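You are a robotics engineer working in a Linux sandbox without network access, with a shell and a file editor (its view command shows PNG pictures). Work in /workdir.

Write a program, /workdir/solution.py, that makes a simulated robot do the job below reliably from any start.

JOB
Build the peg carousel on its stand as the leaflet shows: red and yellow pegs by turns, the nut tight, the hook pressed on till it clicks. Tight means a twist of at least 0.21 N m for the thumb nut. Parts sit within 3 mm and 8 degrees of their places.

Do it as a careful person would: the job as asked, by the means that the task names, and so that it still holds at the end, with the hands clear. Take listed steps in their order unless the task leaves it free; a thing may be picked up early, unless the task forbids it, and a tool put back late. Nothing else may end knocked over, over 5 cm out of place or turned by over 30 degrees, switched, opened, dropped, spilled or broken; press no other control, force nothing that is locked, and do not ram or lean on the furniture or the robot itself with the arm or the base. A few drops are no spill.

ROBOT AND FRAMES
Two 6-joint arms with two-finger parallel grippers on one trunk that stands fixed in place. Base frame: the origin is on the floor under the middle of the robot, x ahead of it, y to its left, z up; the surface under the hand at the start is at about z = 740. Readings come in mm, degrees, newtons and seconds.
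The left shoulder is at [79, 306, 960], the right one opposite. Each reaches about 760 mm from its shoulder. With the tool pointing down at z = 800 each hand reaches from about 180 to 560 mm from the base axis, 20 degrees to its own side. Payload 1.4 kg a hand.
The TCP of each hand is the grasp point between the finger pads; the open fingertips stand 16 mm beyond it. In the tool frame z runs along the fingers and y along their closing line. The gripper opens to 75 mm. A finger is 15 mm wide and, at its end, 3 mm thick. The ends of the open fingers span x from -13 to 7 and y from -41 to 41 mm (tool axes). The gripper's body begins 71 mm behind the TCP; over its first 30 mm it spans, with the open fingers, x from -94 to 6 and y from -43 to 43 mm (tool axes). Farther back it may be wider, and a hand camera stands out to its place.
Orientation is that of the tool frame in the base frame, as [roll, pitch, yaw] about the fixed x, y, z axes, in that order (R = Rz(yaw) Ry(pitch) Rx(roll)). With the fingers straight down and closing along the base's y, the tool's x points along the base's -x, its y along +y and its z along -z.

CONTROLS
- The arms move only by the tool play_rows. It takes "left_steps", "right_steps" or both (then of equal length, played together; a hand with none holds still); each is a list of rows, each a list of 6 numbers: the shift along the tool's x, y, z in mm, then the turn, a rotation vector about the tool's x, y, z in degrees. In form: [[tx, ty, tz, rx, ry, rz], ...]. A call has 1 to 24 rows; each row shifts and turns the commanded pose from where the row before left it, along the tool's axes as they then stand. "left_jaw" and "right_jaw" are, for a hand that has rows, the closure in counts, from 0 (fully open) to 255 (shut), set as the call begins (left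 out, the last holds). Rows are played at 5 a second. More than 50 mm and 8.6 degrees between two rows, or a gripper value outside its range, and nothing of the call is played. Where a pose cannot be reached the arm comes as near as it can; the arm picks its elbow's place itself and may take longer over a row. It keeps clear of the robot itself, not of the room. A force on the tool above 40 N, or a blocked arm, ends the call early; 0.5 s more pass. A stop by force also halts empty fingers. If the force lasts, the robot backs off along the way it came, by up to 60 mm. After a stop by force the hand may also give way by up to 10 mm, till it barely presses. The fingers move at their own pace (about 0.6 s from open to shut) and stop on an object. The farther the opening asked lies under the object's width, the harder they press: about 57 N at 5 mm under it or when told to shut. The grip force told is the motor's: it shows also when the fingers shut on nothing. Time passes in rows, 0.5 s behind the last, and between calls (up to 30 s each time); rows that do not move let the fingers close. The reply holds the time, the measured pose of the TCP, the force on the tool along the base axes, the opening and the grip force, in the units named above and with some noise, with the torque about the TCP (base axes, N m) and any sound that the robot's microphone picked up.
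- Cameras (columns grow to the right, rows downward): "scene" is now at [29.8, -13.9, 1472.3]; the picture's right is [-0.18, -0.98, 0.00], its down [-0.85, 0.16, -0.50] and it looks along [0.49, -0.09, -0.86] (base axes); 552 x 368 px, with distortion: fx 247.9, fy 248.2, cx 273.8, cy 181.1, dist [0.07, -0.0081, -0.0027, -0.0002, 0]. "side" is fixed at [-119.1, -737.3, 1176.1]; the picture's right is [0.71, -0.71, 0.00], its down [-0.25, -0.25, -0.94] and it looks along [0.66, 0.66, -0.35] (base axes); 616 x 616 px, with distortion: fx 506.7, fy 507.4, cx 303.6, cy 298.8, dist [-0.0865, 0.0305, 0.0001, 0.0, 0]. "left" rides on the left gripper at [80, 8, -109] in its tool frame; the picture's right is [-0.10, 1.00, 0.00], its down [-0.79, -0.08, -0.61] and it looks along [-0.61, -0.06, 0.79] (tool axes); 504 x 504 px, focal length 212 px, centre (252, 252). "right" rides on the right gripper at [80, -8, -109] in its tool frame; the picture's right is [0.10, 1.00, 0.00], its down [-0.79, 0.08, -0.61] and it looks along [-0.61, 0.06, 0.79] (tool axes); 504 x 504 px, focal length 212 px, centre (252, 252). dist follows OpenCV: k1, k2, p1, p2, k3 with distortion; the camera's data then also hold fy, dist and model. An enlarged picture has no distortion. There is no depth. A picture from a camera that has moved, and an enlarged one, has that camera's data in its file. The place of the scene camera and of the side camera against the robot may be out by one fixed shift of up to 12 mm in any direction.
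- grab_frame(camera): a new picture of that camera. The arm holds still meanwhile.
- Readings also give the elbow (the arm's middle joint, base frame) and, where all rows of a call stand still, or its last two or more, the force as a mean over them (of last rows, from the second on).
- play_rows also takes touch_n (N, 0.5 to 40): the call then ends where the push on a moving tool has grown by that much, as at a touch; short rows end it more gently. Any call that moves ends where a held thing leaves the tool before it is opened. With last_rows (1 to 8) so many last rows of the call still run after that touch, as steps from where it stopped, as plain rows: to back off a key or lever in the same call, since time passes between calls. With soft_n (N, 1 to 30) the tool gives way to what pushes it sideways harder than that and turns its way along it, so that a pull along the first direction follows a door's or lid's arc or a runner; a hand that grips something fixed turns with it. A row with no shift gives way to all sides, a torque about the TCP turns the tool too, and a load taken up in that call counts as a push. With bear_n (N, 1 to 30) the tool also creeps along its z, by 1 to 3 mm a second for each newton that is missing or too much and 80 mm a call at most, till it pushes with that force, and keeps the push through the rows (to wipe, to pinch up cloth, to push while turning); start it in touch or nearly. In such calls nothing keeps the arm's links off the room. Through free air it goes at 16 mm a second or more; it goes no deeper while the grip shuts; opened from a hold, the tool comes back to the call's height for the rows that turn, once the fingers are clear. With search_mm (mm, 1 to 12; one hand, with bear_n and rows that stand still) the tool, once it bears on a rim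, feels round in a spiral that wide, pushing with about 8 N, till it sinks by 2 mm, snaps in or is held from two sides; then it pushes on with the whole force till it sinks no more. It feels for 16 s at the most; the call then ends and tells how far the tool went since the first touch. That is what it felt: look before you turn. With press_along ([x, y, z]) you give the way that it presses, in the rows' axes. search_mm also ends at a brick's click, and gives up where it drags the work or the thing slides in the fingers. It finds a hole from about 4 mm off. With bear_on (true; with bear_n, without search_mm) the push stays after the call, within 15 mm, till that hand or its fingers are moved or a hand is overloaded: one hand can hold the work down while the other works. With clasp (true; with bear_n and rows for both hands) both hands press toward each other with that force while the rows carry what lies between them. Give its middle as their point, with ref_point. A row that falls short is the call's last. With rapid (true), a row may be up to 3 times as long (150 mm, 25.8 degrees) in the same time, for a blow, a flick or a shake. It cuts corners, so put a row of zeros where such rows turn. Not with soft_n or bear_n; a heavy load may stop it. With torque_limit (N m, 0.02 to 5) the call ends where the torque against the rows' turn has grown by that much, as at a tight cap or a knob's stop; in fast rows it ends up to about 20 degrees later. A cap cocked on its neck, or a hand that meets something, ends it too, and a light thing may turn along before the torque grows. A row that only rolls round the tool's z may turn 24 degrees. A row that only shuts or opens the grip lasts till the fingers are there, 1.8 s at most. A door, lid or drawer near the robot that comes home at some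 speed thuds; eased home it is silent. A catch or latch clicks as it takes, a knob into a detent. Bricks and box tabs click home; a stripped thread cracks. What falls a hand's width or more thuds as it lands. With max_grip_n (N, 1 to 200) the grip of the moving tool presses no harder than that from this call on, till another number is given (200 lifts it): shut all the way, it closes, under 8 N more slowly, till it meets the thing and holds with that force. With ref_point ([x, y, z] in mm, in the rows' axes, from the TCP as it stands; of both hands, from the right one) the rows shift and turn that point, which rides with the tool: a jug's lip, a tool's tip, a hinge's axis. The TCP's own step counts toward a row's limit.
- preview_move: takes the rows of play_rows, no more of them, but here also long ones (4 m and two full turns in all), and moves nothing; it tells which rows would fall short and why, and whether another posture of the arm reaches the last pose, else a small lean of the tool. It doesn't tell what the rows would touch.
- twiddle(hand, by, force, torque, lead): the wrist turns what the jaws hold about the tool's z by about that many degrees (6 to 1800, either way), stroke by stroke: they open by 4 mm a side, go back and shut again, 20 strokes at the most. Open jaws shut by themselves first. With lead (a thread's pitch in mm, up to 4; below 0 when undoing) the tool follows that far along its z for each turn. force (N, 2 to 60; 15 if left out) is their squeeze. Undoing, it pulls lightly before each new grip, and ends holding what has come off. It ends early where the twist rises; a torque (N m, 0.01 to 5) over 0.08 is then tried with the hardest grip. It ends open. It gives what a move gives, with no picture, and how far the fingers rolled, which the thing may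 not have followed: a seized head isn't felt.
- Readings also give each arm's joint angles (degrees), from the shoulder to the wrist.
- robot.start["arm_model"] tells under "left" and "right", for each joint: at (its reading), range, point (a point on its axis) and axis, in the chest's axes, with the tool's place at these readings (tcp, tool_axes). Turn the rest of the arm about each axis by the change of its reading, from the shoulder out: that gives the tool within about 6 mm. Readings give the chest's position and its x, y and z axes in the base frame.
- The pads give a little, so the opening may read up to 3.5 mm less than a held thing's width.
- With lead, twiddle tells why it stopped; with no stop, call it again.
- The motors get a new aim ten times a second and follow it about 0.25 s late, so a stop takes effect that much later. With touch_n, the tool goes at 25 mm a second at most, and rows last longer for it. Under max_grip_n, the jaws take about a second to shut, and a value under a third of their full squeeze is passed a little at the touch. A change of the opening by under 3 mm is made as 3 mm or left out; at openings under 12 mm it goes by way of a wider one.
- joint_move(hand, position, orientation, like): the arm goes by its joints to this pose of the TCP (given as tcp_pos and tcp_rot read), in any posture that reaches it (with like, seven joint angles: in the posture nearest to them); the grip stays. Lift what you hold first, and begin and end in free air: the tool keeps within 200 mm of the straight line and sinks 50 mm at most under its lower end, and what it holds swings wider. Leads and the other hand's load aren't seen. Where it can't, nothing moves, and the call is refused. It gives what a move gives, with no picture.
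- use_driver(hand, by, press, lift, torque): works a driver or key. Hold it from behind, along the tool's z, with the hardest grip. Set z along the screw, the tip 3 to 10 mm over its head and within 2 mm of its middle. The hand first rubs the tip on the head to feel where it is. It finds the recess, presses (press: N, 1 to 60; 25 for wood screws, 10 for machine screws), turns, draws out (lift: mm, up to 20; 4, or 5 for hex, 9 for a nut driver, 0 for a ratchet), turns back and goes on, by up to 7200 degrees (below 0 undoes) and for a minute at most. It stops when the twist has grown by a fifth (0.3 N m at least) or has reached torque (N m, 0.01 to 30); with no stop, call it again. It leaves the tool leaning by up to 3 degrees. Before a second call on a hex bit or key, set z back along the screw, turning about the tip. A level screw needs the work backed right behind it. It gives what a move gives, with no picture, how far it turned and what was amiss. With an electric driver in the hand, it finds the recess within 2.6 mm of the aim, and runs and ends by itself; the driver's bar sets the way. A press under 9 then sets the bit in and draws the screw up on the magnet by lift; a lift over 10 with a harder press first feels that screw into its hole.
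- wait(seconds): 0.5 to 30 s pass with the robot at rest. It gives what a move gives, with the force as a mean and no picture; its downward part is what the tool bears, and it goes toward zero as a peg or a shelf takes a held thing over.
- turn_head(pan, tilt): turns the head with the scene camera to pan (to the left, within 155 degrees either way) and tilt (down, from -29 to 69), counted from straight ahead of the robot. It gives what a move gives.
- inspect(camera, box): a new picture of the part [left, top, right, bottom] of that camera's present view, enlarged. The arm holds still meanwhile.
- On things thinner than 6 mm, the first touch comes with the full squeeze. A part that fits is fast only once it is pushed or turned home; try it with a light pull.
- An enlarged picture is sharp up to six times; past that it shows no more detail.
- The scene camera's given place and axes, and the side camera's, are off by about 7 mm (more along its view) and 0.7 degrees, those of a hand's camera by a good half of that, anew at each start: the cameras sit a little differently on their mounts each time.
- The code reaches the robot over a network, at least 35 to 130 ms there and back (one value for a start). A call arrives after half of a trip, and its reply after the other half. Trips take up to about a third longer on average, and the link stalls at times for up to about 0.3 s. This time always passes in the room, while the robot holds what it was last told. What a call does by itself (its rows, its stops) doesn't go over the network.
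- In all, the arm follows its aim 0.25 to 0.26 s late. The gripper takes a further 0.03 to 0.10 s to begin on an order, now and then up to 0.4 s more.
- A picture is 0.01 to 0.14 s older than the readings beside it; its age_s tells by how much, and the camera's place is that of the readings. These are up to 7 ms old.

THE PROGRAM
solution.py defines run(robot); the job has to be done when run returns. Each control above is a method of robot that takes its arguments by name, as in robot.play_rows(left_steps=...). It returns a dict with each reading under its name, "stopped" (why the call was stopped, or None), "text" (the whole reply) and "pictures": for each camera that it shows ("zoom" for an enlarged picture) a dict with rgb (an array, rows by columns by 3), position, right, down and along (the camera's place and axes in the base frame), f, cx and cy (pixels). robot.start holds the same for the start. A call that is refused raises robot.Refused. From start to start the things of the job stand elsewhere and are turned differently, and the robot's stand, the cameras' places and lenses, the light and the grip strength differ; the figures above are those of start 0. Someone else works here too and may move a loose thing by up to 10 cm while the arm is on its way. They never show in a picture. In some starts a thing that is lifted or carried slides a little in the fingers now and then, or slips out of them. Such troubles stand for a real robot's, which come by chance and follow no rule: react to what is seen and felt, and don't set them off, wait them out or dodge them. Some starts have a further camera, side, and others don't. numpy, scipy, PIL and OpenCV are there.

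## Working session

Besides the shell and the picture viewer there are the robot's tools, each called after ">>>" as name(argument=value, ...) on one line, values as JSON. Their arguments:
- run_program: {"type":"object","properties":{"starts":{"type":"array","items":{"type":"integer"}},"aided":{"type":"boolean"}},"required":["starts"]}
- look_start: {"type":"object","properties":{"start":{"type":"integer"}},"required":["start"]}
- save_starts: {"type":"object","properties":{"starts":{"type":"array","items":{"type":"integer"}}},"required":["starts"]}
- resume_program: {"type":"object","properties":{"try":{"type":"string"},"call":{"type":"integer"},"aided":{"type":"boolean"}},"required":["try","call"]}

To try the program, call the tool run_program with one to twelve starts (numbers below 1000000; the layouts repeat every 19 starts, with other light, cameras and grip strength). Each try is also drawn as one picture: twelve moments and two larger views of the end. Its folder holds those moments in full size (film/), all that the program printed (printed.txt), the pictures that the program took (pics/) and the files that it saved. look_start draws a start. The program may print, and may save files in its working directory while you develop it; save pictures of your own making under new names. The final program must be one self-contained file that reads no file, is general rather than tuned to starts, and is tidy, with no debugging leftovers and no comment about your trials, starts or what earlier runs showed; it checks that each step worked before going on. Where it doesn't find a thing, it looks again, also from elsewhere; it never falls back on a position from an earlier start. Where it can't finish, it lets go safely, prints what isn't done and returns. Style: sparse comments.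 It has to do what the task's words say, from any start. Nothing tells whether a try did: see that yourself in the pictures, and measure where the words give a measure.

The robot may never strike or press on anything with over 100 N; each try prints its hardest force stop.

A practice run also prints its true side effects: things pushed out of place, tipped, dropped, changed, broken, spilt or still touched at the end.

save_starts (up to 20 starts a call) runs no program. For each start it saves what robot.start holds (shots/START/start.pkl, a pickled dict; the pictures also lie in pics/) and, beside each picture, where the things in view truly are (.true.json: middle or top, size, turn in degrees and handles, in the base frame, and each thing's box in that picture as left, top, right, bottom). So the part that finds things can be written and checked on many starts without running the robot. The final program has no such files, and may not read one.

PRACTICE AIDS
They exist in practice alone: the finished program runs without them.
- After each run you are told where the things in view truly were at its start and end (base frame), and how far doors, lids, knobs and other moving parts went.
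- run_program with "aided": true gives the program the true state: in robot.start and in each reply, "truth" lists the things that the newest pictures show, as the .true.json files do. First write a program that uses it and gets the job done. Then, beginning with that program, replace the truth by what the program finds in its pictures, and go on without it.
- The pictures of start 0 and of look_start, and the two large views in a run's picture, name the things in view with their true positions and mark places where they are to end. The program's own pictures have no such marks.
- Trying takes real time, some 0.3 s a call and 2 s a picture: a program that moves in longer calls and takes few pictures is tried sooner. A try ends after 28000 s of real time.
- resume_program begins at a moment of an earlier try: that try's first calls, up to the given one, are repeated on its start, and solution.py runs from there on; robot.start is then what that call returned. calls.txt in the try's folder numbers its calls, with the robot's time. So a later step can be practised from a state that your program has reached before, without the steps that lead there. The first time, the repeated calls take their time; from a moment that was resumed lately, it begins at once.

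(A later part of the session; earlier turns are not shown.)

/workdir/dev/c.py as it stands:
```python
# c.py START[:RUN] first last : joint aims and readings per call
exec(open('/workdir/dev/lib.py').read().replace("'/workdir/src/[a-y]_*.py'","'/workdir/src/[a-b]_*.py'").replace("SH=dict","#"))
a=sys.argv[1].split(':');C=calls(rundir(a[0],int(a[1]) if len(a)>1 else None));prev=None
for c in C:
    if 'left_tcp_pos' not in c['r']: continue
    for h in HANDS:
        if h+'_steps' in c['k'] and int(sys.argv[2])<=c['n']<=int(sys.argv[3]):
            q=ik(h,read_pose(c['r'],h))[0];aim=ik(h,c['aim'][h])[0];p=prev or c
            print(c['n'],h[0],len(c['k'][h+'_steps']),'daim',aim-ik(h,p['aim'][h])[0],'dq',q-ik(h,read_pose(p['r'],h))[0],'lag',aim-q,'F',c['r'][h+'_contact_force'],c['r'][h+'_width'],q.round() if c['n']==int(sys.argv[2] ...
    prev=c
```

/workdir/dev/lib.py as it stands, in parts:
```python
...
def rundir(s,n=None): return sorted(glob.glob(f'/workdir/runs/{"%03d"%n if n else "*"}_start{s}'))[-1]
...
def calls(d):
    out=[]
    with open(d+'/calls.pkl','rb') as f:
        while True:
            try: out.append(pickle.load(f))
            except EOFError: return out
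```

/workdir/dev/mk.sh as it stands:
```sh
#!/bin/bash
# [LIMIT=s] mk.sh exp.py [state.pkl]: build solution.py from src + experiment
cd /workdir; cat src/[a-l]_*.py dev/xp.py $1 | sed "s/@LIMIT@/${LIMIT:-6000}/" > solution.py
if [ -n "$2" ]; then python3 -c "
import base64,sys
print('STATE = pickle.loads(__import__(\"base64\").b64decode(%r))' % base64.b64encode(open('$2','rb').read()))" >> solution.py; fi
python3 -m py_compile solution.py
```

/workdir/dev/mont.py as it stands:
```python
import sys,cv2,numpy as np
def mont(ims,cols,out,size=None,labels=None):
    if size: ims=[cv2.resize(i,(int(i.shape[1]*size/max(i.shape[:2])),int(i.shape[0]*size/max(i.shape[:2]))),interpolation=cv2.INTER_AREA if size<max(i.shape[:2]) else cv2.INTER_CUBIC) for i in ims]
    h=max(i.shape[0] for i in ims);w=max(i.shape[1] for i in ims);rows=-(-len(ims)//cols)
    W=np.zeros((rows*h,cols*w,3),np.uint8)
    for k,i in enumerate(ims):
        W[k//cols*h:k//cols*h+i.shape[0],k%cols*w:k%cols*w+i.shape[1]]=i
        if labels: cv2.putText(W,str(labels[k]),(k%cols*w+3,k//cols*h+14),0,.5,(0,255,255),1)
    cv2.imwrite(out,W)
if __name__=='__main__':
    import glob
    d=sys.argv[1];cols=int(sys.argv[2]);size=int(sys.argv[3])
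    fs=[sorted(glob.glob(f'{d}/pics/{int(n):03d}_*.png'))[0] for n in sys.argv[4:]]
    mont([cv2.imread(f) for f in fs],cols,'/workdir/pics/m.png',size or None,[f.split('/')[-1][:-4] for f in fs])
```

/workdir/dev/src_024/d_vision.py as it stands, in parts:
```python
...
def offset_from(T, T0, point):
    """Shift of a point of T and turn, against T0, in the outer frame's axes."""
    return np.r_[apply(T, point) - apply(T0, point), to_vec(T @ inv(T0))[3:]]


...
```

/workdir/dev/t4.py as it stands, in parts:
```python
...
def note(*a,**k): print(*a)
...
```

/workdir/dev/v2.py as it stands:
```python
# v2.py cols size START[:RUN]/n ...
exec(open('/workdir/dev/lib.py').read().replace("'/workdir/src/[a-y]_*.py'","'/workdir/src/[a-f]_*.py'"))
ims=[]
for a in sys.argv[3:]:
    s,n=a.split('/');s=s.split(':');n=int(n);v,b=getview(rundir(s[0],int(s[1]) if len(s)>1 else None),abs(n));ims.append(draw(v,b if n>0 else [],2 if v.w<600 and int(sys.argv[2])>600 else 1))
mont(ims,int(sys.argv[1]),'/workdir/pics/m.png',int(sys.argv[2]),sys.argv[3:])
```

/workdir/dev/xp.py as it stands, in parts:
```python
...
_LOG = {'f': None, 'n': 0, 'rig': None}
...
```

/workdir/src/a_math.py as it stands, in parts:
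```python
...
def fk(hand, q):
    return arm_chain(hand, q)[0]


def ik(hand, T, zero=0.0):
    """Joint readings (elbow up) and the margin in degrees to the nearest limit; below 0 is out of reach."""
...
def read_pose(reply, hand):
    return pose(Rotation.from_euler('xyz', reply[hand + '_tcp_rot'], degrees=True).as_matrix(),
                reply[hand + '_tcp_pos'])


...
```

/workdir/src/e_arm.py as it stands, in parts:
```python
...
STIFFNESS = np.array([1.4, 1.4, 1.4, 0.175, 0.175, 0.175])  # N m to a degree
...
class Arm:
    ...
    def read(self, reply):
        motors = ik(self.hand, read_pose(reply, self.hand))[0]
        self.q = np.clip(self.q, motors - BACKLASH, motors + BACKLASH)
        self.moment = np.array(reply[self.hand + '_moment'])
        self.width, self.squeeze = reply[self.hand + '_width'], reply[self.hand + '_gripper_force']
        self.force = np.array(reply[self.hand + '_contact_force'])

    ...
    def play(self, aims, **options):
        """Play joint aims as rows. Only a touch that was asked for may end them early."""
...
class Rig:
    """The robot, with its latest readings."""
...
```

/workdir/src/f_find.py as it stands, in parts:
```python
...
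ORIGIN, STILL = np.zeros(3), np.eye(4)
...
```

View /workdir/pics/m.png

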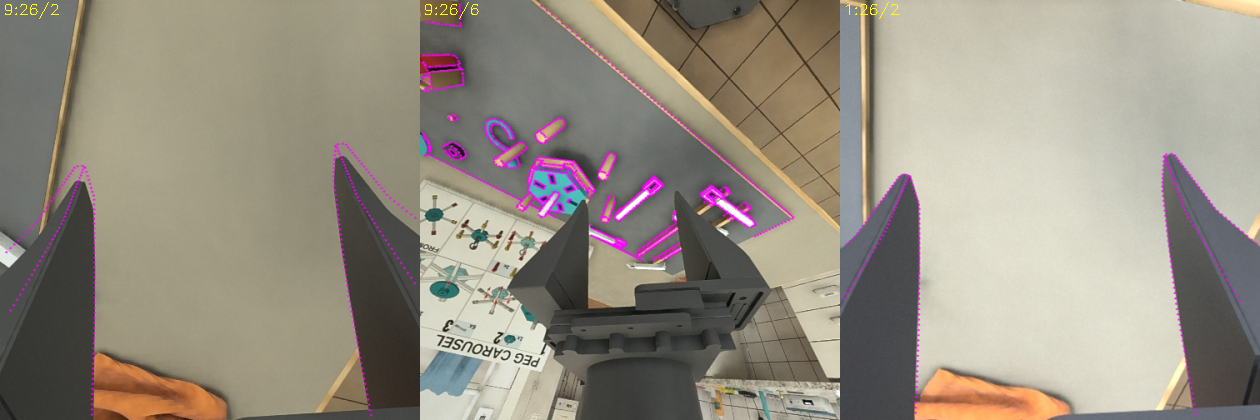

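```bash
cd /workdir; export OMP_NUM_THREADS=1; cat > /tmp/t.py <<'E'
exec(open('/workdir/dev/lib.py').read())
def show(d,a,b,h='left'):
    for c in calls(d):
        if a<=c['n']<=b and 'left_tcp_pos' in c['r'] and c['name']!='inspect':
            r=c['r'];q=ik(h,read_pose(r,h))[0];aim=ik(h,c['aim'][h])[0]
            J=np.array([offset_from(fk(h,q+e),fk(h,q),ORIGIN) for e in np.eye(6)*0.01]).T*100
            tau=-(np.degrees(J[:3]).T@np.array(r[h+'_contact_force'])/1000+J[3:].T@np.array(r[h+'_moment']))
            true=q+tau/STIFFNESS
            print(c['n'],c['name'][:5],len(c['k'].get(h+'_steps',[])),'aim',aim[1:4],'q',q[1:4],'tau',tau[1:4],'t %.1f'%r['time_s'], 'told',np.array(r[h+'_joint angles'])[[1,3,4]])
show(rundir(0,26),407,415);show(rundir(0,26),433,441)
E
python3 /tmp/t.py
```

```text
407 play_ 3 aim [68.56 50.82 21.75] q [67.46 52.12 20.8 ] tau [-1.06 -2.98 -2.58] t 680.8 told [67.4 52.3 20.7]
408 play_ 7 aim [80.04 32.7  28.45] q [79.03 33.36 28.59] tau [-0.45 -1.15 -1.24] t 682.8 told [79.3 32.8 28.9]
409 play_ 1 aim [80.29 32.34 27.73] q [79.46 32.52 28.01] tau [-0.07  0.76  1.07] t 683.6 told [79.4 32.5 28. ]
410 play_ 1 aim [78.65 32.98 28.66] q [78.24 35.61 27.14] tau [-1.24 -1.76 -1.52] t 684.6 told [78.3 35.4 27.3]
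411 play_ 1 aim [79.13 34.57 26.29] q [77.66 37.39 25.13] tau [-0.42 -0.74 -0.7 ] t 685.4 told [77.7 37.2 25.2]
412 play_ 1 aim [76.94 34.19 24.73] q [78.65 34.51 25.52] tau [-1.32 -1.37 -1.01] t 686.1 told [78.7 34.4 25.5]
413 play_ 1 aim [76.69 35.3  26.82] q [77.21 36.3  26.08] tau [-0.63 -0.03  0.32] t 686.9 told [77.2 36.4 26.1]
414 play_ 1 aim [78.63 35.16 25.44] q [77.06 36.41 25.11] tau [0.56 0.5  0.28] t 687.6 told [77.3 36.  25.4]
415 play_ 7 aim [58.67 63.05 16.18] q [60.03 63.37 16.59] tau [-0.22  1.36  1.27] t 689.6 told [60.  63.4 16.6]
433 play_ 4 aim [68.46 51.25 21.6 ] q [67.67 51.66 21.64] tau [-1.79 -3.45 -2.78] t 717.2 told [67.6 51.9 21.5]
434 play_ 6 aim [79.51 33.81 27.84] q [79.72 32.33 29.64] tau [-0.39 -0.35 -0.25] t 718.9 told [79.7 32.4 29.6]
435 play_ 1 aim [78.8  31.71 27.37] q [81.6  29.18 30.49] tau [-1.06 -1.56 -1.52] t 719.7 told [81.9 28.6 30.8]
436 joint 0 aim [81.57 29.21 30.47] q [80.86 28.39 30.23] tau [1.85 2.03 1.68] t 720.5 told [80.7 28.8 30. ]
437 play_ 1 aim [80.03 29.62 31.37] q [79.41 32.44 29.32] tau [-1.39 -1.29 -0.88] t 721.2 told [79.3 32.6 29.2]
438 play_ 1 aim [79.8  29.47 28.62] q [79.55 31.09 28.23] tau [-0.56 -0.64 -0.51] t 722.0 told [79.6 30.9 28.4]
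439 play_ 1 aim [80.22 32.2  29.47] q [78.93 33.75 28.7 ] tau [-0.38 -0.6  -0.56] t 722.8 told [78.9 33.7 28.7]
440 play_ 1 aim [79.69 31.9  27.84] q [79.7  31.45 28.32] tau [1.5  2.16 2.  ] t 723.5 told [79.5 31.9 28. ]
441 play_ 1 aim [78.93 32.33 29.43] q [78.7  34.11 28.57] tau [0.06 1.26 1.6 ] t 724.3 told [78.7 34.  28.6]
```

```bash
cd /workdir; cat > dev/e_ik.py <<'E'


def run(robot):
    rig = Rig(robot); _LOG['rig'] = rig
    class W: world = None
    _LOG['w'] = W
    arm = rig.arms['left']
    def go(aim, tag, n=1):
        arm.play([aim] * n)
        m = ik('left', read_pose(rig.reply, 'left'))[0]
        note(tag, 'aim', aim[1:4], 'lag', (aim - m)[1:4], 'err', offset_from(fk('left', m), fk('left', aim), ORIGIN)[[0, 2, 4]], arm.force)
    for q2 in (32, 44):
        base = np.array([0, 60, q2, 45, 0, 0.0])
        arm.play(np.linspace(arm.q, base, 14)[1:])
        go(base, 'zero'); go(base, 'zero'); go(base, 'zero4', 4)
        for k in range(3):
            go(base + [0, 0, 0, 0, 0, 0.5 * (k + 1)], 'roll')
        for d in (1, 2, 3, 2, 1, 0, -1, -2, -3, -2, -1, 0):
            go(base + d * np.array([0, -0.5, 1, -0.5, 0, 0]), 'sing')
        for d in (1, 2, 1, 0, -1, -2, -1, 0):
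            go(base + d * np.array([0, 1, 0, 0, 0, 0]), 'q1  ')
        for d in (1, 2, 1, 0, -1, -2, -1, 0):
            go(base + d * np.array([0, 0, 0, 1, 0, 0]), 'q3  ')
E
dev/mk.sh dev/e_ik.py
```

```text
(no output)
```

>>> run_program(starts=[1], aided=true)

```text
start 1: the program ran to its end; ended at 63 s after 70 calls; force stops 0; side effects: none; picture: runs/027_start1/film.png
truly, at the start (base frame, mm): carousel arm middle [375.0, 166.0, 763.0], turned -90.0 degrees; carousel arm middle [507.0, 264.0, 755.0], turned 80.0 degrees; carousel arm middle [428.0, 28.0, 755.0], turned 158.0 degrees; carousel arm middle [604.0, 33.0, 755.0], turned 108.0 degrees; carousel arm middle [559.0, 166.0, 763.0], turned -90.0 degrees; carousel arm middle [633.0, 169.0, 762.0], turned -120.0 degrees; hub cover middle [653.0, -416.0, 757.0], turned 12.0 degrees; red hanging peg middle [480.0, -263.0, 781.0], turned -1.0 degrees; red hanging peg middle [505.0, -351.0, 781.0], turned 27.0 degrees; red hanging peg middle [514.0, -432.0, 781.0], turned -89.0 degrees; yellow hanging peg middle [439.0, -238.0, 781.0], turned 43.0 degrees; yellow hanging peg middle [360.0, -375.0, 781.0], turned -81.0 degrees; yellow hanging peg middle [358.0, -413.0, 781.0], turned -159.0 degrees; thumb nut middle [588.0, -279.0, 754.0], turned -133.0 degrees; swivel hook middle [569.0, -199.0, 756.0], turned -168.0 degrees; carousel hub middle [510.0, -100.0, 828.0], turned -90.0 degrees
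truly, at the end (base frame, mm): carousel arm middle [375.0, 166.0, 763.0], turned -90.0 degrees; carousel arm middle [507.0, 264.0, 755.0], turned 80.0 degrees; carousel arm middle [428.0, 28.0, 755.0], turned 158.0 degrees; carousel arm middle [604.0, 33.0, 755.0], turned 108.0 degrees; carousel arm middle [559.0, 166.0, 763.0], turned -90.0 degrees; carousel arm middle [633.0, 169.0, 762.0], turned -120.0 degrees; hub cover middle [653.0, -416.0, 757.0], turned 12.0 degrees; red hanging peg middle [480.0, -263.0, 781.0], turned -1.0 degrees; red hanging peg middle [505.0, -351.0, 781.0], turned 27.0 degrees; red hanging peg middle [514.0, -432.0, 781.0], turned -89.0 degrees; yellow hanging peg middle [439.0, -238.0, 781.0], turned 43.0 degrees; yellow hanging peg middle [360.0, -375.0, 781.0], turned -81.0 degrees; yellow hanging peg middle [358.0, -413.0, 781.0], turned -159.0 degrees; thumb nut middle [588.0, -279.0, 754.0], turned -133.0 degrees; swivel hook middle [569.0, -199.0, 756.0], turned -168.0 degrees; orange t-shirt middle [706.0, 418.0, 772.0], its own corners (two of the hem, then the upper outer ends) [[710.0, 339.0, 741.0], [702.0, 411.0, 741.0], [804.0, 467.0, 741.0], [629.0, 363.0, 741.0]], the middle of its top edge [729.0, 502.0, 745.0], 20% lying open
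```

```bash
cd /workdir; cut -d' ' -f3- runs/027_start1/out.txt | cut -c1-130
```

```text
zero aim [60. 32. 45.] lag [ 0.61  0.17 -1.18] err [-3.58  4.84  0.4 ] [-5.3  0.9 -1.6] 
zero aim [60. 32. 45.] lag [ 0.59  0.22 -1.22] err [-3.58  4.94  0.4 ] [-5.5 -0.9 -0.8] 
zero4 aim [60. 32. 45.] lag [ 0.52  0.36 -1.28] err [-3.48  4.94  0.4 ] [-4.9  0.1 -1. ] 
roll aim [60. 32. 45.] lag [ 0.54 -0.01 -0.24] err [-0.68  5.14 -0.3 ] [ 7.2 -0.1  1.3] 
roll aim [60. 32. 45.] lag [-0.49  2.28 -1.58] err [ 0.11  6.14 -0.2 ] [-4.2 -0.8 -0.6] 
roll aim [60. 32. 45.] lag [-0.23  0.79 -0.56] err [ 0.01  1.53 -0.  ] [-2.8 -0.3 -0.2] 
sing aim [59.5 33.  44.5] lag [-0.69  1.75 -1.06] err [0.64 1.81 0.  ] [ 0.2 -1.4  0.2] 
sing aim [59. 34. 44.] lag [-0.87  1.35 -0.88] err [ 0.2  -2.31  0.4 ] [ 2.6 -0.6  0. ] 
sing aim [58.5 35.  43.5] lag [-1.21  1.04 -0.83] err [-0.61 -7.82  1.  ] [4.6 0.4 0.5] 
sing aim [59. 34. 44.] lag [-0.77  0.12 -0.35] err [-1.3  -8.11  1.  ] [ 1.   0.  -0.8] 
sing aim [59.5 33.  44.5] lag [-0.26 -0.65  0.21] err [-1.16 -6.59  0.7 ] [-2.6  0.1 -1.5] 
sing aim [60. 32. 45.] lag [-0.01 -0.52  0.24] err [-0.58 -3.06  0.3 ] [-12.3  -0.4  -2.4] 
sing aim [60.5 31.  45.5] lag [ 0.36 -0.08  0.12] err [ 0.33  3.59 -0.4 ] [-11.2  -0.9  -2.7] 
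sing aim [61. 30. 46.] lag [ 0.64 -0.46  0.33] err [ 0.19  4.45 -0.5 ] [-5.6  0.  -0.8] 
sing aim [61.5 29.  46.5] lag [ 0.53 -0.1   0.27] err [ 0.87  5.63 -0.7 ] [-9.8  0.1 -2.3] 
sing aim [61. 30. 46.] lag [-0.06  1.2  -0.44] err [ 1.49  6.25 -0.7 ] [-6.2  0.2 -1.1] 
sing aim [60.5 31.  45.5] lag [-0.08  1.05 -0.27] err [ 1.73  5.49 -0.7 ] [-0.1  0.3  1.3] 
sing aim [60. 32. 45.] lag [-0.22 -0.13 -0.14] err [-0.98 -3.56  0.5 ] [ 4.7 -1.2 -0.6] 
q1   aim [61. 32. 45.] lag [ 0.35  0.01 -0.06] err [ 0.    3.64 -0.3 ] [4.5 0.  0.8] 
q1   aim [62. 32. 45.] lag [ 1.68 -2.17  1.19] err [-0.83  6.22 -0.7 ] [ 4.  -0.2  2.2] 
q1   aim [61. 32. 45.] lag [ 0.28 -0.27 -0.11] err [-1.    0.94  0.1 ] [ 8.3 -0.2  2.1] 
q1   aim [60. 32. 45.] lag [-0.91  0.41 -0.61] err [-1.48 -8.26  1.1 ] [-5.8  0.  -2.6] 
q1   aim [59. 32. 45.] lag [-1.26  0.25 -0.29] err [ -0.78 -12.36   1.3 ] [ 3.8 -0.5 -1.7] 
q1   aim [58. 32. 45.] lag [-2.38  1.92 -1.34] err [ -0.29 -15.66   1.8 ] [-2.3 -0.5 -2.6] 
q1   aim [59. 32. 45.] lag [-1.17  2.47 -1.6 ] err [0.32 0.24 0.3 ] [5.8 0.2 0.4] 
q1   aim [60. 32. 45.] lag [-0.19  1.51 -0.92] err [ 0.62  5.84 -0.4 ] [-7.6 -0.3 -1.4] 
q3   aim [60. 32. 46.] lag [-0.02  0.86 -0.24] err [ 1.43  4.91 -0.6 ] [ 6.7 -0.1  1.7] 
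q3   aim [60. 32. 47.] lag [-0.67  1.1  -0.52] err [ 0.78 -1.09  0.1 ] [8.7 0.1 0.8] 
q3   aim [60. 32. 46.] lag [-0.35  0.3  -0.75] err [-2.07 -3.39  0.8 ] [-1.5  0.3  0. ] 
q3   aim [60. 32. 45.] lag [-0.68  1.35 -1.17] err [-0.88 -0.96  0.5 ] [-5.9  0.2  0. ] 
q3   aim [60. 32. 44.] lag [-0.36  0.45 -0.59] err [-1.05 -2.19  0.5 ] [ 6.8 -0.7  2. ] 
q3   aim [60. 32. 43.] lag [-0.45  1.15 -1.2 ] err [-1.38  0.02  0.5 ] [ 0.4 -1.4  0.5] 
q3   aim [60. 32. 44.] lag [-0.27 -0.28  0.65] err [ 1.45 -3.19 -0.1 ] [-3.5 -1.  -1.5] 
q3   aim [60. 32. 45.] lag [-0.66  0.93 -0.17] err [ 1.62 -1.26 -0.1 ] [ 5.  -0.2  0.6] 
zero aim [60. 44. 45.] lag [0.01 0.17 0.03] err [ 0.78  1.1  -0.2 ] [-2.8  0.  -0.3] 
zero aim [60. 44. 45.] lag [0.01 0.17 0.03] err [ 0.78  1.1  -0.2 ] [-2.2 -0.7 -0.3] 
zero4 aim [60. 44. 45.] lag [0.01 0.17 0.03] err [ 0.78  1.1  -0.2 ] [-1.4 -0.2  0.8] 
roll aim [60. 44. 45.] lag [-0.04  0.25 -0.01] err [ 0.88  1.09 -0.2 ] [-2.1 -0.1  0.1] 
roll aim [60. 44. 45.] lag [0.05 0.1  0.05] err [ 0.68  1.19 -0.2 ] [-0.6 -0.1 -0.2] 
roll aim [60. 44. 45.] lag [-0.07  0.32 -0.15] err [ 0.57  0.99 -0.11] [-5.9 -0.2 -0.7] 
sing aim [59.5 45.  44.5] lag [-0.38  0.07  0.11] err [ 0.06 -3.19  0.2 ] [3.8 0.2 0.8] 
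sing aim [59. 46. 44.] lag [-0.78  0.27 -0.28] err [-1.42 -6.57  0.8 ] [10.4 -0.1  0.7] 
sing aim [58.5 47.  43.5] lag [-1.13 -0.1  -0.27] err [ -3.57 -12.04   1.5 ] [0.2 0.4 0.2] 
sing aim [59. 46. 44.] lag [-0.77 -0.68  0.05] err [ -4.02 -11.47   1.4 ] [-2.3 -0.8 -2.7] 
sing aim [59.5 45.  44.5] lag [-0.22 -0.39  0.51] err [ 0.06 -3.69  0.1 ] [-3.4  0.1 -0.9] 
sing aim [60. 44. 45.] lag [ 0.17 -0.86  0.7 ] err [-0.42 -2.4   0.  ] [-8.5  0.5 -0.9] 
sing aim [60.5 43.  45.5] lag [ 0.59 -1.03  0.94] err [ 0.64  1.19 -0.5 ] [-6.5  0.4 -0.4] 
sing aim [61. 42. 46.] lag [ 1.   -1.36  1.06] err [ 0.53  3.5  -0.7 ] [-12.5  -0.1  -1.3] 
sing aim [61.5 41.  46.5] lag [ 0.89 -0.69  0.8 ] err [ 1.96  6.02 -1.  ] [-6.1 -0.2  0. ] 
sing aim [61. 42. 46.] lag [ 0.75 -0.33  0.67] err [ 2.63  6.6  -1.1 ] [2.1 0.8 0. ] 
sing aim [60.5 43.  45.5] lag [0.19 0.09 0.21] err [ 1.54  2.79 -0.5 ] [2.1 0.2 0.6] 
sing aim [60. 44. 45.] lag [-0.39  0.07 -0.18] err [-1.12 -3.7   0.5 ] [-5.  -0.2  0. ] 
q1   aim [61. 44. 45.] lag [ 0.82 -0.49  0.37] err [ 0.97  5.77 -0.7 ] [ 9.9 -0.6  1.7] 
q1   aim [62. 44. 45.] lag [ 1.19 -1.    0.62] err [ 0.64  6.72 -0.8 ] [-11.3   0.4  -0.4] 
q1   aim [61. 44. 45.] lag [ 0.29 -0.94  0.66] err [-0.73 -1.73 -0.  ] [ 2.  -0.2  0.8] 
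q1   aim [60. 44. 45.] lag [-0.65 -0.68  0.33] err [-2.62 -9.9   1.  ] [-3.3 -0.3 -0.9] 
q1   aim [59. 44. 45.] lag [-1.44  0.12 -0.29] err [ -3.04 -13.91   1.6 ] [11.2  0.7  0.6] 
q1   aim [58. 44. 45.] lag [-1.48 -0.36  0.04] err [ -3.48 -16.75   1.8 ] [ 4.2 -0.9 -0.1] 
q1   aim [59. 44. 45.] lag [-0.39 -0.78  0.47] err [-1.84 -7.81  0.7 ] [ 8.8 -0.6  1.4] 
q1   aim [60. 44. 45.] lag [ 0.39 -0.25  0.06] err [-0.12  2.5  -0.2 ] [-3.3  0.1  0.7] 
q3   aim [60. 44. 46.] lag [ 0.61 -0.84  0.83] err [ 0.99  2.26 -0.6 ] [3.  0.7 1. ] 
q3   aim [60. 44. 47.] lag [ 0.39 -0.47  0.59] err [ 1.12  1.86 -0.5 ] [-5.6 -0.6 -1.2] 
q3   aim [60. 44. 46.] lag [ 0.44 -0.14 -0.1 ] err [-0.21  3.36 -0.2 ] [ 2.7 -0.7  1.7] 
q3   aim [60. 44. 45.] lag [ 0.48 -0.1  -0.18] err [-0.32  3.9  -0.2 ] [ 7.6 -0.3  1.4] 
q3   aim [60. 44. 44.] lag [ 0.47 -0.25 -0.22] err [-1.09  2.86  0.  ] [ 5.1 -0.1  1.2] 
q3   aim [60. 44. 43.] lag [ 0.33 -0.09 -0.65] err [-2.34  1.75  0.4 ] [-3.8 -0.4 -1.1] 
q3   aim [60. 44. 44.] lag [ 0.33 -0.17  0.33] err [ 1.21  2.86 -0.5 ] [ 1.9 -0.8  0.3] 
q3   aim [60. 44. 45.] lag [ 0.27 -0.16  0.19] err [ 0.58  2.   -0.3 ] [ 5.1 -1.2  1.1] 
```

```bash
cd /workdir; awk '($1>=383 && $1<=391)||($1>=590 && $1<=600)||($1>=720 && $1<=730)||($1>=920 && $1<=936)||($1>=1045 && $1<=1095)' runs/026_start3/out.txt | grep -vE "anchor| look |STATE|shows|survey|hub" | cut -c1-200 | head -56; echo; awk '$1>=905 && $1<=917' runs/026_start15/out.txt | grep -vE "anchor|STATE|shows|survey|hub" | cut -c1-200
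```

```text
385 614s sits ('cover', 0) 0.87 [ 0.65  0.3  -0.21  0.14 -0.13  0.  ]  [v121] [v122]
385 614s plan nut [  42. -213.    5.]  right fit 2.4 cpu 0.3 
385 614s travel left 31 -32.5 [ 95. -10. 105.  80.   0.   0.] 
388 624s travel right 11 -38.7 [ 9. 44. 82. 35. -2. -2.] 
391 627s examine nut mean 0.52 sup 0.44 0 [ 0.12 -0.39 -0.17 -0.31 -1.81  0.08]  [v124]
391 627s TROUBLE a nut is not where it was 
391 627s travel right 27 -3.2 [-95. -10. 105.  80.   0.   0.] 
593 911s refit nut [  0.68   0.35 141.  ] [ 0.04 -0.04 -0.46 -0.13  0.11  0.  ]  [v173]
595 914s regrip gap 1.22 False [-0.47 -0.7   0.27  0.01  0.09  0.09] [-0.44 -0.75  0.27 -0.01  0.08  0.09] 28.5 5.5 
596 920s !! play_rows stopped in row 19 (left hand): the held thing left the tool; the commanded pose is now the measured one [] 
596 920s relax left 
597 920s !! joint_move stopped (left hand): the held thing left the tool; the commanded pose is now the measured one [] 
597 920s TROUBLE the left hand stopped short: stopped in row 19 (left hand): the held thing left the tool; the commanded pose is now the measured one 
599 924s travel left 39 -72.0 [ 95. -10. 105.  80.   0.   0.] 
725 1156s regrip gap 1.03 False [-0.49 -0.85 -0.44 -0.06 -0.01 -0.05] [-1.03 -0.34 -2.32  0.09  0.15 -0.05] 28.2 13.5 
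726 1160s !! play_rows stopped in row 14 (left hand): the held thing left the tool; the commanded pose is now the measured one [] 
726 1160s relax left 
727 1161s TROUBLE the left hand stopped short: stopped in row 14 (left hand): the held thing left the tool; the commanded pose is now the measured one 
729 1165s travel left 33 -72.0 [ 95. -10. 105.  80.   0.   0.] 
920 1452s travel right 18 -80.0 [ -9.  26. 100.  32.  -5. -12.] 
923 1456s examine red mean 0.87 sup 0.92 0 [-1.15  1.07  0.48  1.25  1.23  0.61]  [v252]
932 1465s at 3.7 [ 3.64 -0.98  1.73  0.04  0.32  0.02] [-6.8  2.6  2. ] 
933 1466s TROUBLE the fingers do not get round a red 
933 1466s travel right 22 -77.0 [-95. -10. 105.  80.   0.   0.] 
1046 1629s travel right 16 -80.0 [  9. -16. 158.  -5.   8.  10.] 
1049 1633s examine yellow mean 0.73 sup 0.99 0 [-0.18  0.58  1.31  0.3   0.52  0.71]  [v282]
1058 1642s at 4.6 [ 3.6  -4.07 -3.06  0.28 -0.14 -0.5 ] [ 3.  -0.5 -1. ] 
1059 1644s TROUBLE the fingers do not get round a yellow 
1059 1644s travel right 21 -72.0 [-95. -10. 105.  80.   0.   0.] 
1069 1649s plan red [  -7. -361.   31.]  right stop 6.0 cpu 1.6 
1069 1649s plan yellow [-125. -270.   37.]  right fit 4.0 cpu 1.4 
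1069 1649s plan yellow [-124. -211.   36.]  left fit 2.3 cpu 0.3 
1070 1656s travel left 40 -1.5 [-71.  62.  48.  47. -46. -62.] 
1074 1666s examine yellow mean 0.72 sup 0.98 0 [-0.18  0.29  2.97 -0.01  0.13 -0.06]  [v285]
1083 1675s at 3.9 [ 0.44  1.02 -3.13  0.39  0.18  0.31] [-0.1 -0.2 -1.3] 
1084 1677s TROUBLE the fingers do not get round a yellow 
1086 1680s !! play_rows None ["left hand out of reach, approached as far as the arm can: row 2 (row 2: the arm would meet the robot's body; short by 4.0 mm and 0.0 degrees)"] 
1086 1680s relax left 
1087 1680s TROUBLE the left hand stopped short: out of reach 
1089 1682s !! play_rows None ["left hand out of reach, approached as far as the arm can: row 1 (row 1: the arm would meet the robot's body; short by 7.0 mm and 0.0 degrees)"] 
1089 1682s relax left 
1090 1683s TROUBLE the left hand stopped short: out of reach 
1092 1685s !! play_rows None ["left hand out of reach, approached as far as the arm can: row 1 (row 1: the arm would meet the robot's body; short by 7.0 mm and 0.0 degrees)"] 
1092 1685s relax left 
1093 1685s TROUBLE the left hand stopped short: out of reach 
1095 1687s !! play_rows None ["left hand out of reach, approached as far as the arm can: row 1 (row 1: the arm would meet the robot's body; short by 8.0 mm and 0.0 degrees)"] 
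1095 1687s relax left 

905 1511s at 0.7 [-0.88 -0.04 -0.27 -0.04  0.3   0.16] [-0.9 -1.5  0.6] 
906 1511s refit yellow [ 0.93  0.   87.  ] [-0.27  0.46  0.56 -0.6  -0.32  0.08]  [v261]
907 1512s grip width 20.4 of 21.0 [-0.75 -1.43 -1.81  0.35  0.73  0.02] 
909 1515s held yellow ['0.82'] [ 0.33  0.08 -0.02  0.08 -0.39  0.21] 0.82 1.0  [v262]
909 1515s plan yellow held  right pass 5.1 cpu 0.8 
909 1515s travel right 22 -1.5 [ 25.   8. 132. -11. -53. -44.] 
911 1521s look right sup 0.84 0.84 n 1064 tries 0 doubt 4 [-0.09  0.15  0.29 -0.27 -0.14 -0.01]  [v263]
911 1521s held yellow ['0.86'] [-0.23 -0.02 -0.42 -0.03 -0.53  0.03] 0.86 0.8  [v264]
912 1522s travel left 37 -72.0 [-19.   5. 130.  -0.  59.  47.] 
915 1531s look left sup 0.80 0.80 n 510 tries 0 doubt 4 [ 0.47  0.47 -0.5   0.28 -0.12  0.04]  [v265]
916 1531s offer 0.40 [0. 0. 0. 0. 0. 0.]  [v266]
917 1534s TROUBLE a hand does not see what the other offers 
917 1534s plan yellow held aside left take inf cpu 0.3 
917 1534s travel left 37 -72.0 [ 95. -10. 105.  80.   0.   0.] 
```

```bash
cd /workdir; export OMP_NUM_THREADS=1; python3 dev/v2.py 3 400 15:26/266 15:26/265 3:26/124 3:26/173 3:26/284 3:26/281 >/dev/null; python3 dev/c.py 3:26 1075 1086 | cut -c1-215; python3 dev/c.py 3:26 1050 1058 | cut -c1-215;  python3 dev/c.py 3:26 924 932 | cut -c1-215; awk '($1>=917 && $1<=990)' runs/026_start15/out.txt | grep -E "plan|TROUB|offer" | cut -c1-200
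```

```text
1075 l 1 daim [ 0.53  0.22 -1.1   0.61  0.53  0.45] dq [ 0.29 -0.2   0.74 -0.82  0.1   0.13] lag [-0.06  0.15 -0.75  0.92 -0.01 -0.01] F [0.1, 0.3, 0.3] 37.4 [-71.  63.  47.  46. -46. -62.]
1076 l 3 daim [ 2.35  1.59  1.3  -4.05  1.21  3.09] dq [ 1.99  0.47  0.79 -3.16  0.65  2.82] lag [ 0.3   1.27 -0.24  0.03  0.55  0.25] F [0.2, 1.2, 2.3] 37.4 
1077 l 7 daim [ 2.31  3.89 -3.62 -3.12  1.04  2.99] dq [ 2.42  4.26 -3.61 -2.02  1.23  2.73] lag [ 0.18  0.9  -0.25 -1.07  0.35  0.52] F [-3.0, 9.0, 0.8] 37.4 
1078 l 1 daim [-0.73  0.26 -0.11 -0.33 -0.16 -0.22] dq [-0.33  0.46 -0.71 -0.26 -0.02  0.03] lag [-0.21  0.7   0.34 -1.14  0.22  0.27] F [-0.6, 3.4, 0.2] 37.4 
1079 l 1 daim [-0.1  -0.29  0.22  1.89 -0.69 -0.11] dq [-0.03 -0.07  0.55  0.54 -0.06  0.14] lag [-0.29  0.48  0.01  0.21 -0.4   0.02] F [2.4, -5.5, 0.5] 37.4 
1080 l 1 daim [-0.07 -0.16 -0.58 -0.99  0.18 -0.46] dq [-0.15  0.46 -1.65  0.29 -0.11 -0.26] lag [-0.21 -0.14  1.09 -1.06 -0.11 -0.18] F [-2.3, 10.6, 0.4] 37.4 
1081 l 1 daim [ 0.77  0.8   0.37  1.7  -0.27  0.09] dq [ 0.29  0.26  0.48  0.32 -0.09 -0.01] lag [ 0.28  0.4   0.98  0.32 -0.29 -0.09] F [-0.8, 2.6, 0.8] 37.4 
1082 l 1 daim [ 0.05 -1.11 -0.42 -0.89  0.13 -0.25] dq [ 0.15 -0.15  0.3  -0.36 -0.03 -0.  ] lag [ 0.17 -0.56  0.26 -0.21 -0.13 -0.33] F [1.7, -6.1, -0.7] 37.4 
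1083 l 1 daim [-0.69 -0.26 -0.13  0.1   0.07  0.14] dq [-0.3  -0.09  0.29 -0.32  0.04 -0.17] lag [-0.22 -0.73 -0.15  0.22 -0.1  -0.02] F [-0.1, -0.2, -1.3] 37.4 
1084 l 7 daim [-4.29 -5.88  4.16  7.03 -2.12 -6.06] dq [-4.3  -5.57  4.09  6.05 -1.56 -5.3 ] lag [-0.21 -1.04 -0.08  1.2  -0.66 -0.77] F [0.8, 0.4, -0.4] 37.4 
1085 l 1 daim [ 0.41  1.03  0.11 -1.2   0.69  0.83] dq [ 0.14  0.03 -0.31  0.36 -0.03 -0.03] lag [ 0.05 -0.04  0.34 -0.36  0.05  0.09] F [-0.5, 1.3, -0.2] 46.4 
1086 l 8 daim [-3.66 -3.43 -1.37  7.87 -1.66 -5.12] dq [-0.61 -0.04  0.19  0.56 -0.25 -0.38] lag [-3.   -3.44 -1.22  6.96 -1.35 -4.65] F [0.2, 0.8, -0.4] 46.4 
1050 r 1 daim [-0.58  1.62 -0.3  -1.5  -0.96 -0.15] dq [-0.48  0.79 -0.03 -1.1  -0.29 -0.39] lag [ 0.84 -1.25  0.23  1.3   0.25  0.6 ] F [-2.7, 0.4, 1.2] 37.4 [  8. -14. 158.  -8.   7.   9.]
1051 r 3 daim [ 0.17  9.29 -2.7  -5.32 -0.97 -0.99] dq [ 0.06  9.13 -2.25 -5.12 -0.75 -0.83] lag [ 0.95 -1.09 -0.22  1.1   0.03  0.44] F [-3.1, -0.1, 1.5] 37.4 
1052 r 6 daim [-1.6  10.32 -2.36 -8.02 -0.41  0.15] dq [-1.84 10.55 -2.86 -8.03 -1.06 -0.36] lag [ 1.19 -1.31  0.28  1.11  0.68  0.95] F [-1.2, 0.2, 2.5] 37.4 
1053 r 1 daim [ 0.27 -1.38  1.09 -0.03  0.14  0.16] dq [ 0.32 -0.17  0.09 -0.    0.16  0.14] lag [ 1.14 -2.52  1.28  1.08  0.65  0.97] F [3.0, 0.1, -1.9] 37.4 
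1054 r 1 daim [ 0.02 -0.   -0.01  0.01  0.11  0.1 ] dq [ 0.   -0.02  0.02 -0.    0.    0.  ] lag [ 1.16 -2.5   1.25  1.09  0.76  1.07] F [2.0, 0.4, -1.8] 37.4 
1055 r 1 daim [ 0.01 -0.    0.02 -0.03  0.12  0.12] dq [ 0.14 -0.06 -0.01  0.01  0.35  0.24] lag [ 1.03 -2.44  1.28  1.05  0.53  0.95] F [2.1, -1.0, -1.5] 37.4 
1056 r 1 daim [ 0.12 -0.   -0.01  0.02 -0.22 -0.38] dq [ 0.05  0.01  0.09  0.01 -0.02 -0.09] lag [ 1.1  -2.46  1.18  1.07  0.33  0.66] F [2.6, -0.3, -1.4] 37.4 
1057 r 1 daim [-0.    0.01  0.02 -0.04 -0.14 -0.25] dq [ 0.    0.03  0.01 -0.03  0.    0.  ] lag [ 1.09 -2.48  1.19  1.07  0.19  0.41] F [2.7, -0.5, -0.7] 37.4 
1058 r 1 daim [-0.01  0.   -0.01  0.   -0.08 -0.15] dq [ 0.   -0.02  0.02 -0.    0.    0.  ] lag [ 1.09 -2.46  1.16  1.07  0.1   0.25] F [3.0, -0.5, -1.0] 37.4 
924 r 1 daim [ 0.46 -0.01 -1.38  0.31 -0.48 -0.13] dq [ 0.02  0.08 -0.39 -0.18 -0.09  0.06] lag [ 0.3  -0.47  0.55  0.36  0.05  0.04] F [2.1, -0.3, 0.1] 37.1 [ -9.  27.  99.  31.  -5. -11.]
925 r 4 daim [-0.07  5.49 -2.   -1.62 -0.01 -1.61] dq [-0.06  5.26 -2.37 -1.02 -0.05 -1.41] lag [ 0.29 -0.24  0.91 -0.24  0.09 -0.16] F [-6.0, 1.2, 0.4] 37.1 
926 r 6 daim [ 0.97  4.9  -1.09 -3.89  0.55  1.24] dq [ 0.54  5.15 -1.65 -2.92  0.16  0.55] lag [ 0.72 -0.48  1.47 -1.21  0.48  0.53] F [0.0, -1.1, 0.4] 37.1 
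927 r 1 daim [ 0.23 -0.98 -0.28  1.85 -0.21 -0.22] dq [ 0.22 -0.07  0.07  0.11 -0.07  0.01] lag [ 0.73 -1.4   1.11  0.53  0.34  0.3 ] F [2.3, -0.8, -1.2] 37.1 
928 r 1 daim [ 0.03 -0.38 -0.01  0.15  0.05 -0.13] dq [0.02 0.01 0.   0.37 0.12 0.08] lag [ 0.73 -1.79  1.11  0.31  0.27  0.09] F [-2.3, -0.3, -1.9] 37.1 
929 r 1 daim [-0.36 -0.32 -0.13 -0.71 -0.13 -0.05] dq [-0.14 -0.06 -0.21 -0.02 -0.11 -0.11] lag [ 0.51 -2.05  1.18 -0.37  0.25  0.15] F [-3.3, 0.3, -1.4] 37.1 
930 r 1 daim [-0.22 -0.24 -0.05  0.15 -0.08 -0.06] dq [ 0.02 -0.07  0.04 -0.09  0.08  0.03] lag [ 0.28 -2.22  1.09 -0.13  0.08  0.06] F [-0.5, -1.0, -2.8] 37.1 
931 r 1 daim [-0.12 -0.2   0.06  0.05 -0.05 -0.03] dq [-0.22 -0.31 -0.07  0.11 -0.17  0.01] lag [ 0.37 -2.11  1.23 -0.2   0.2   0.03] F [4.9, -0.6, -2.5] 37.1 
932 r 1 daim [-0.09  2.58 -0.01 -0.2   0.24 -0.02] dq [ 0.03  0.36  0.07 -0.08  0.25 -0.09] lag [ 0.25  0.11  1.14 -0.31  0.19  0.1 ] F [-6.8, 2.6, 2.0] 37.1 
917 1534s TROUBLE a hand does not see what the other offers 
917 1534s plan yellow held aside left take inf cpu 0.3 
935 1563s plan yellow [-147. -180.   32.]  right pass 5.5 cpu 2.2 
949 1589s plan yellow held  right pass 5.0 cpu 0.8 
956 1606s offer 0.43 [ 1.6   0.33 -0.31 -0.61  0.05 -1.84]  [v277]
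957 1608s TROUBLE a hand does not see what the other offers 
957 1608s plan yellow held aside right stop 10.3 cpu 0.3 
989 1664s plan yellow [-124. -330.   38.]  right pass 5.4 cpu 1.9 
```

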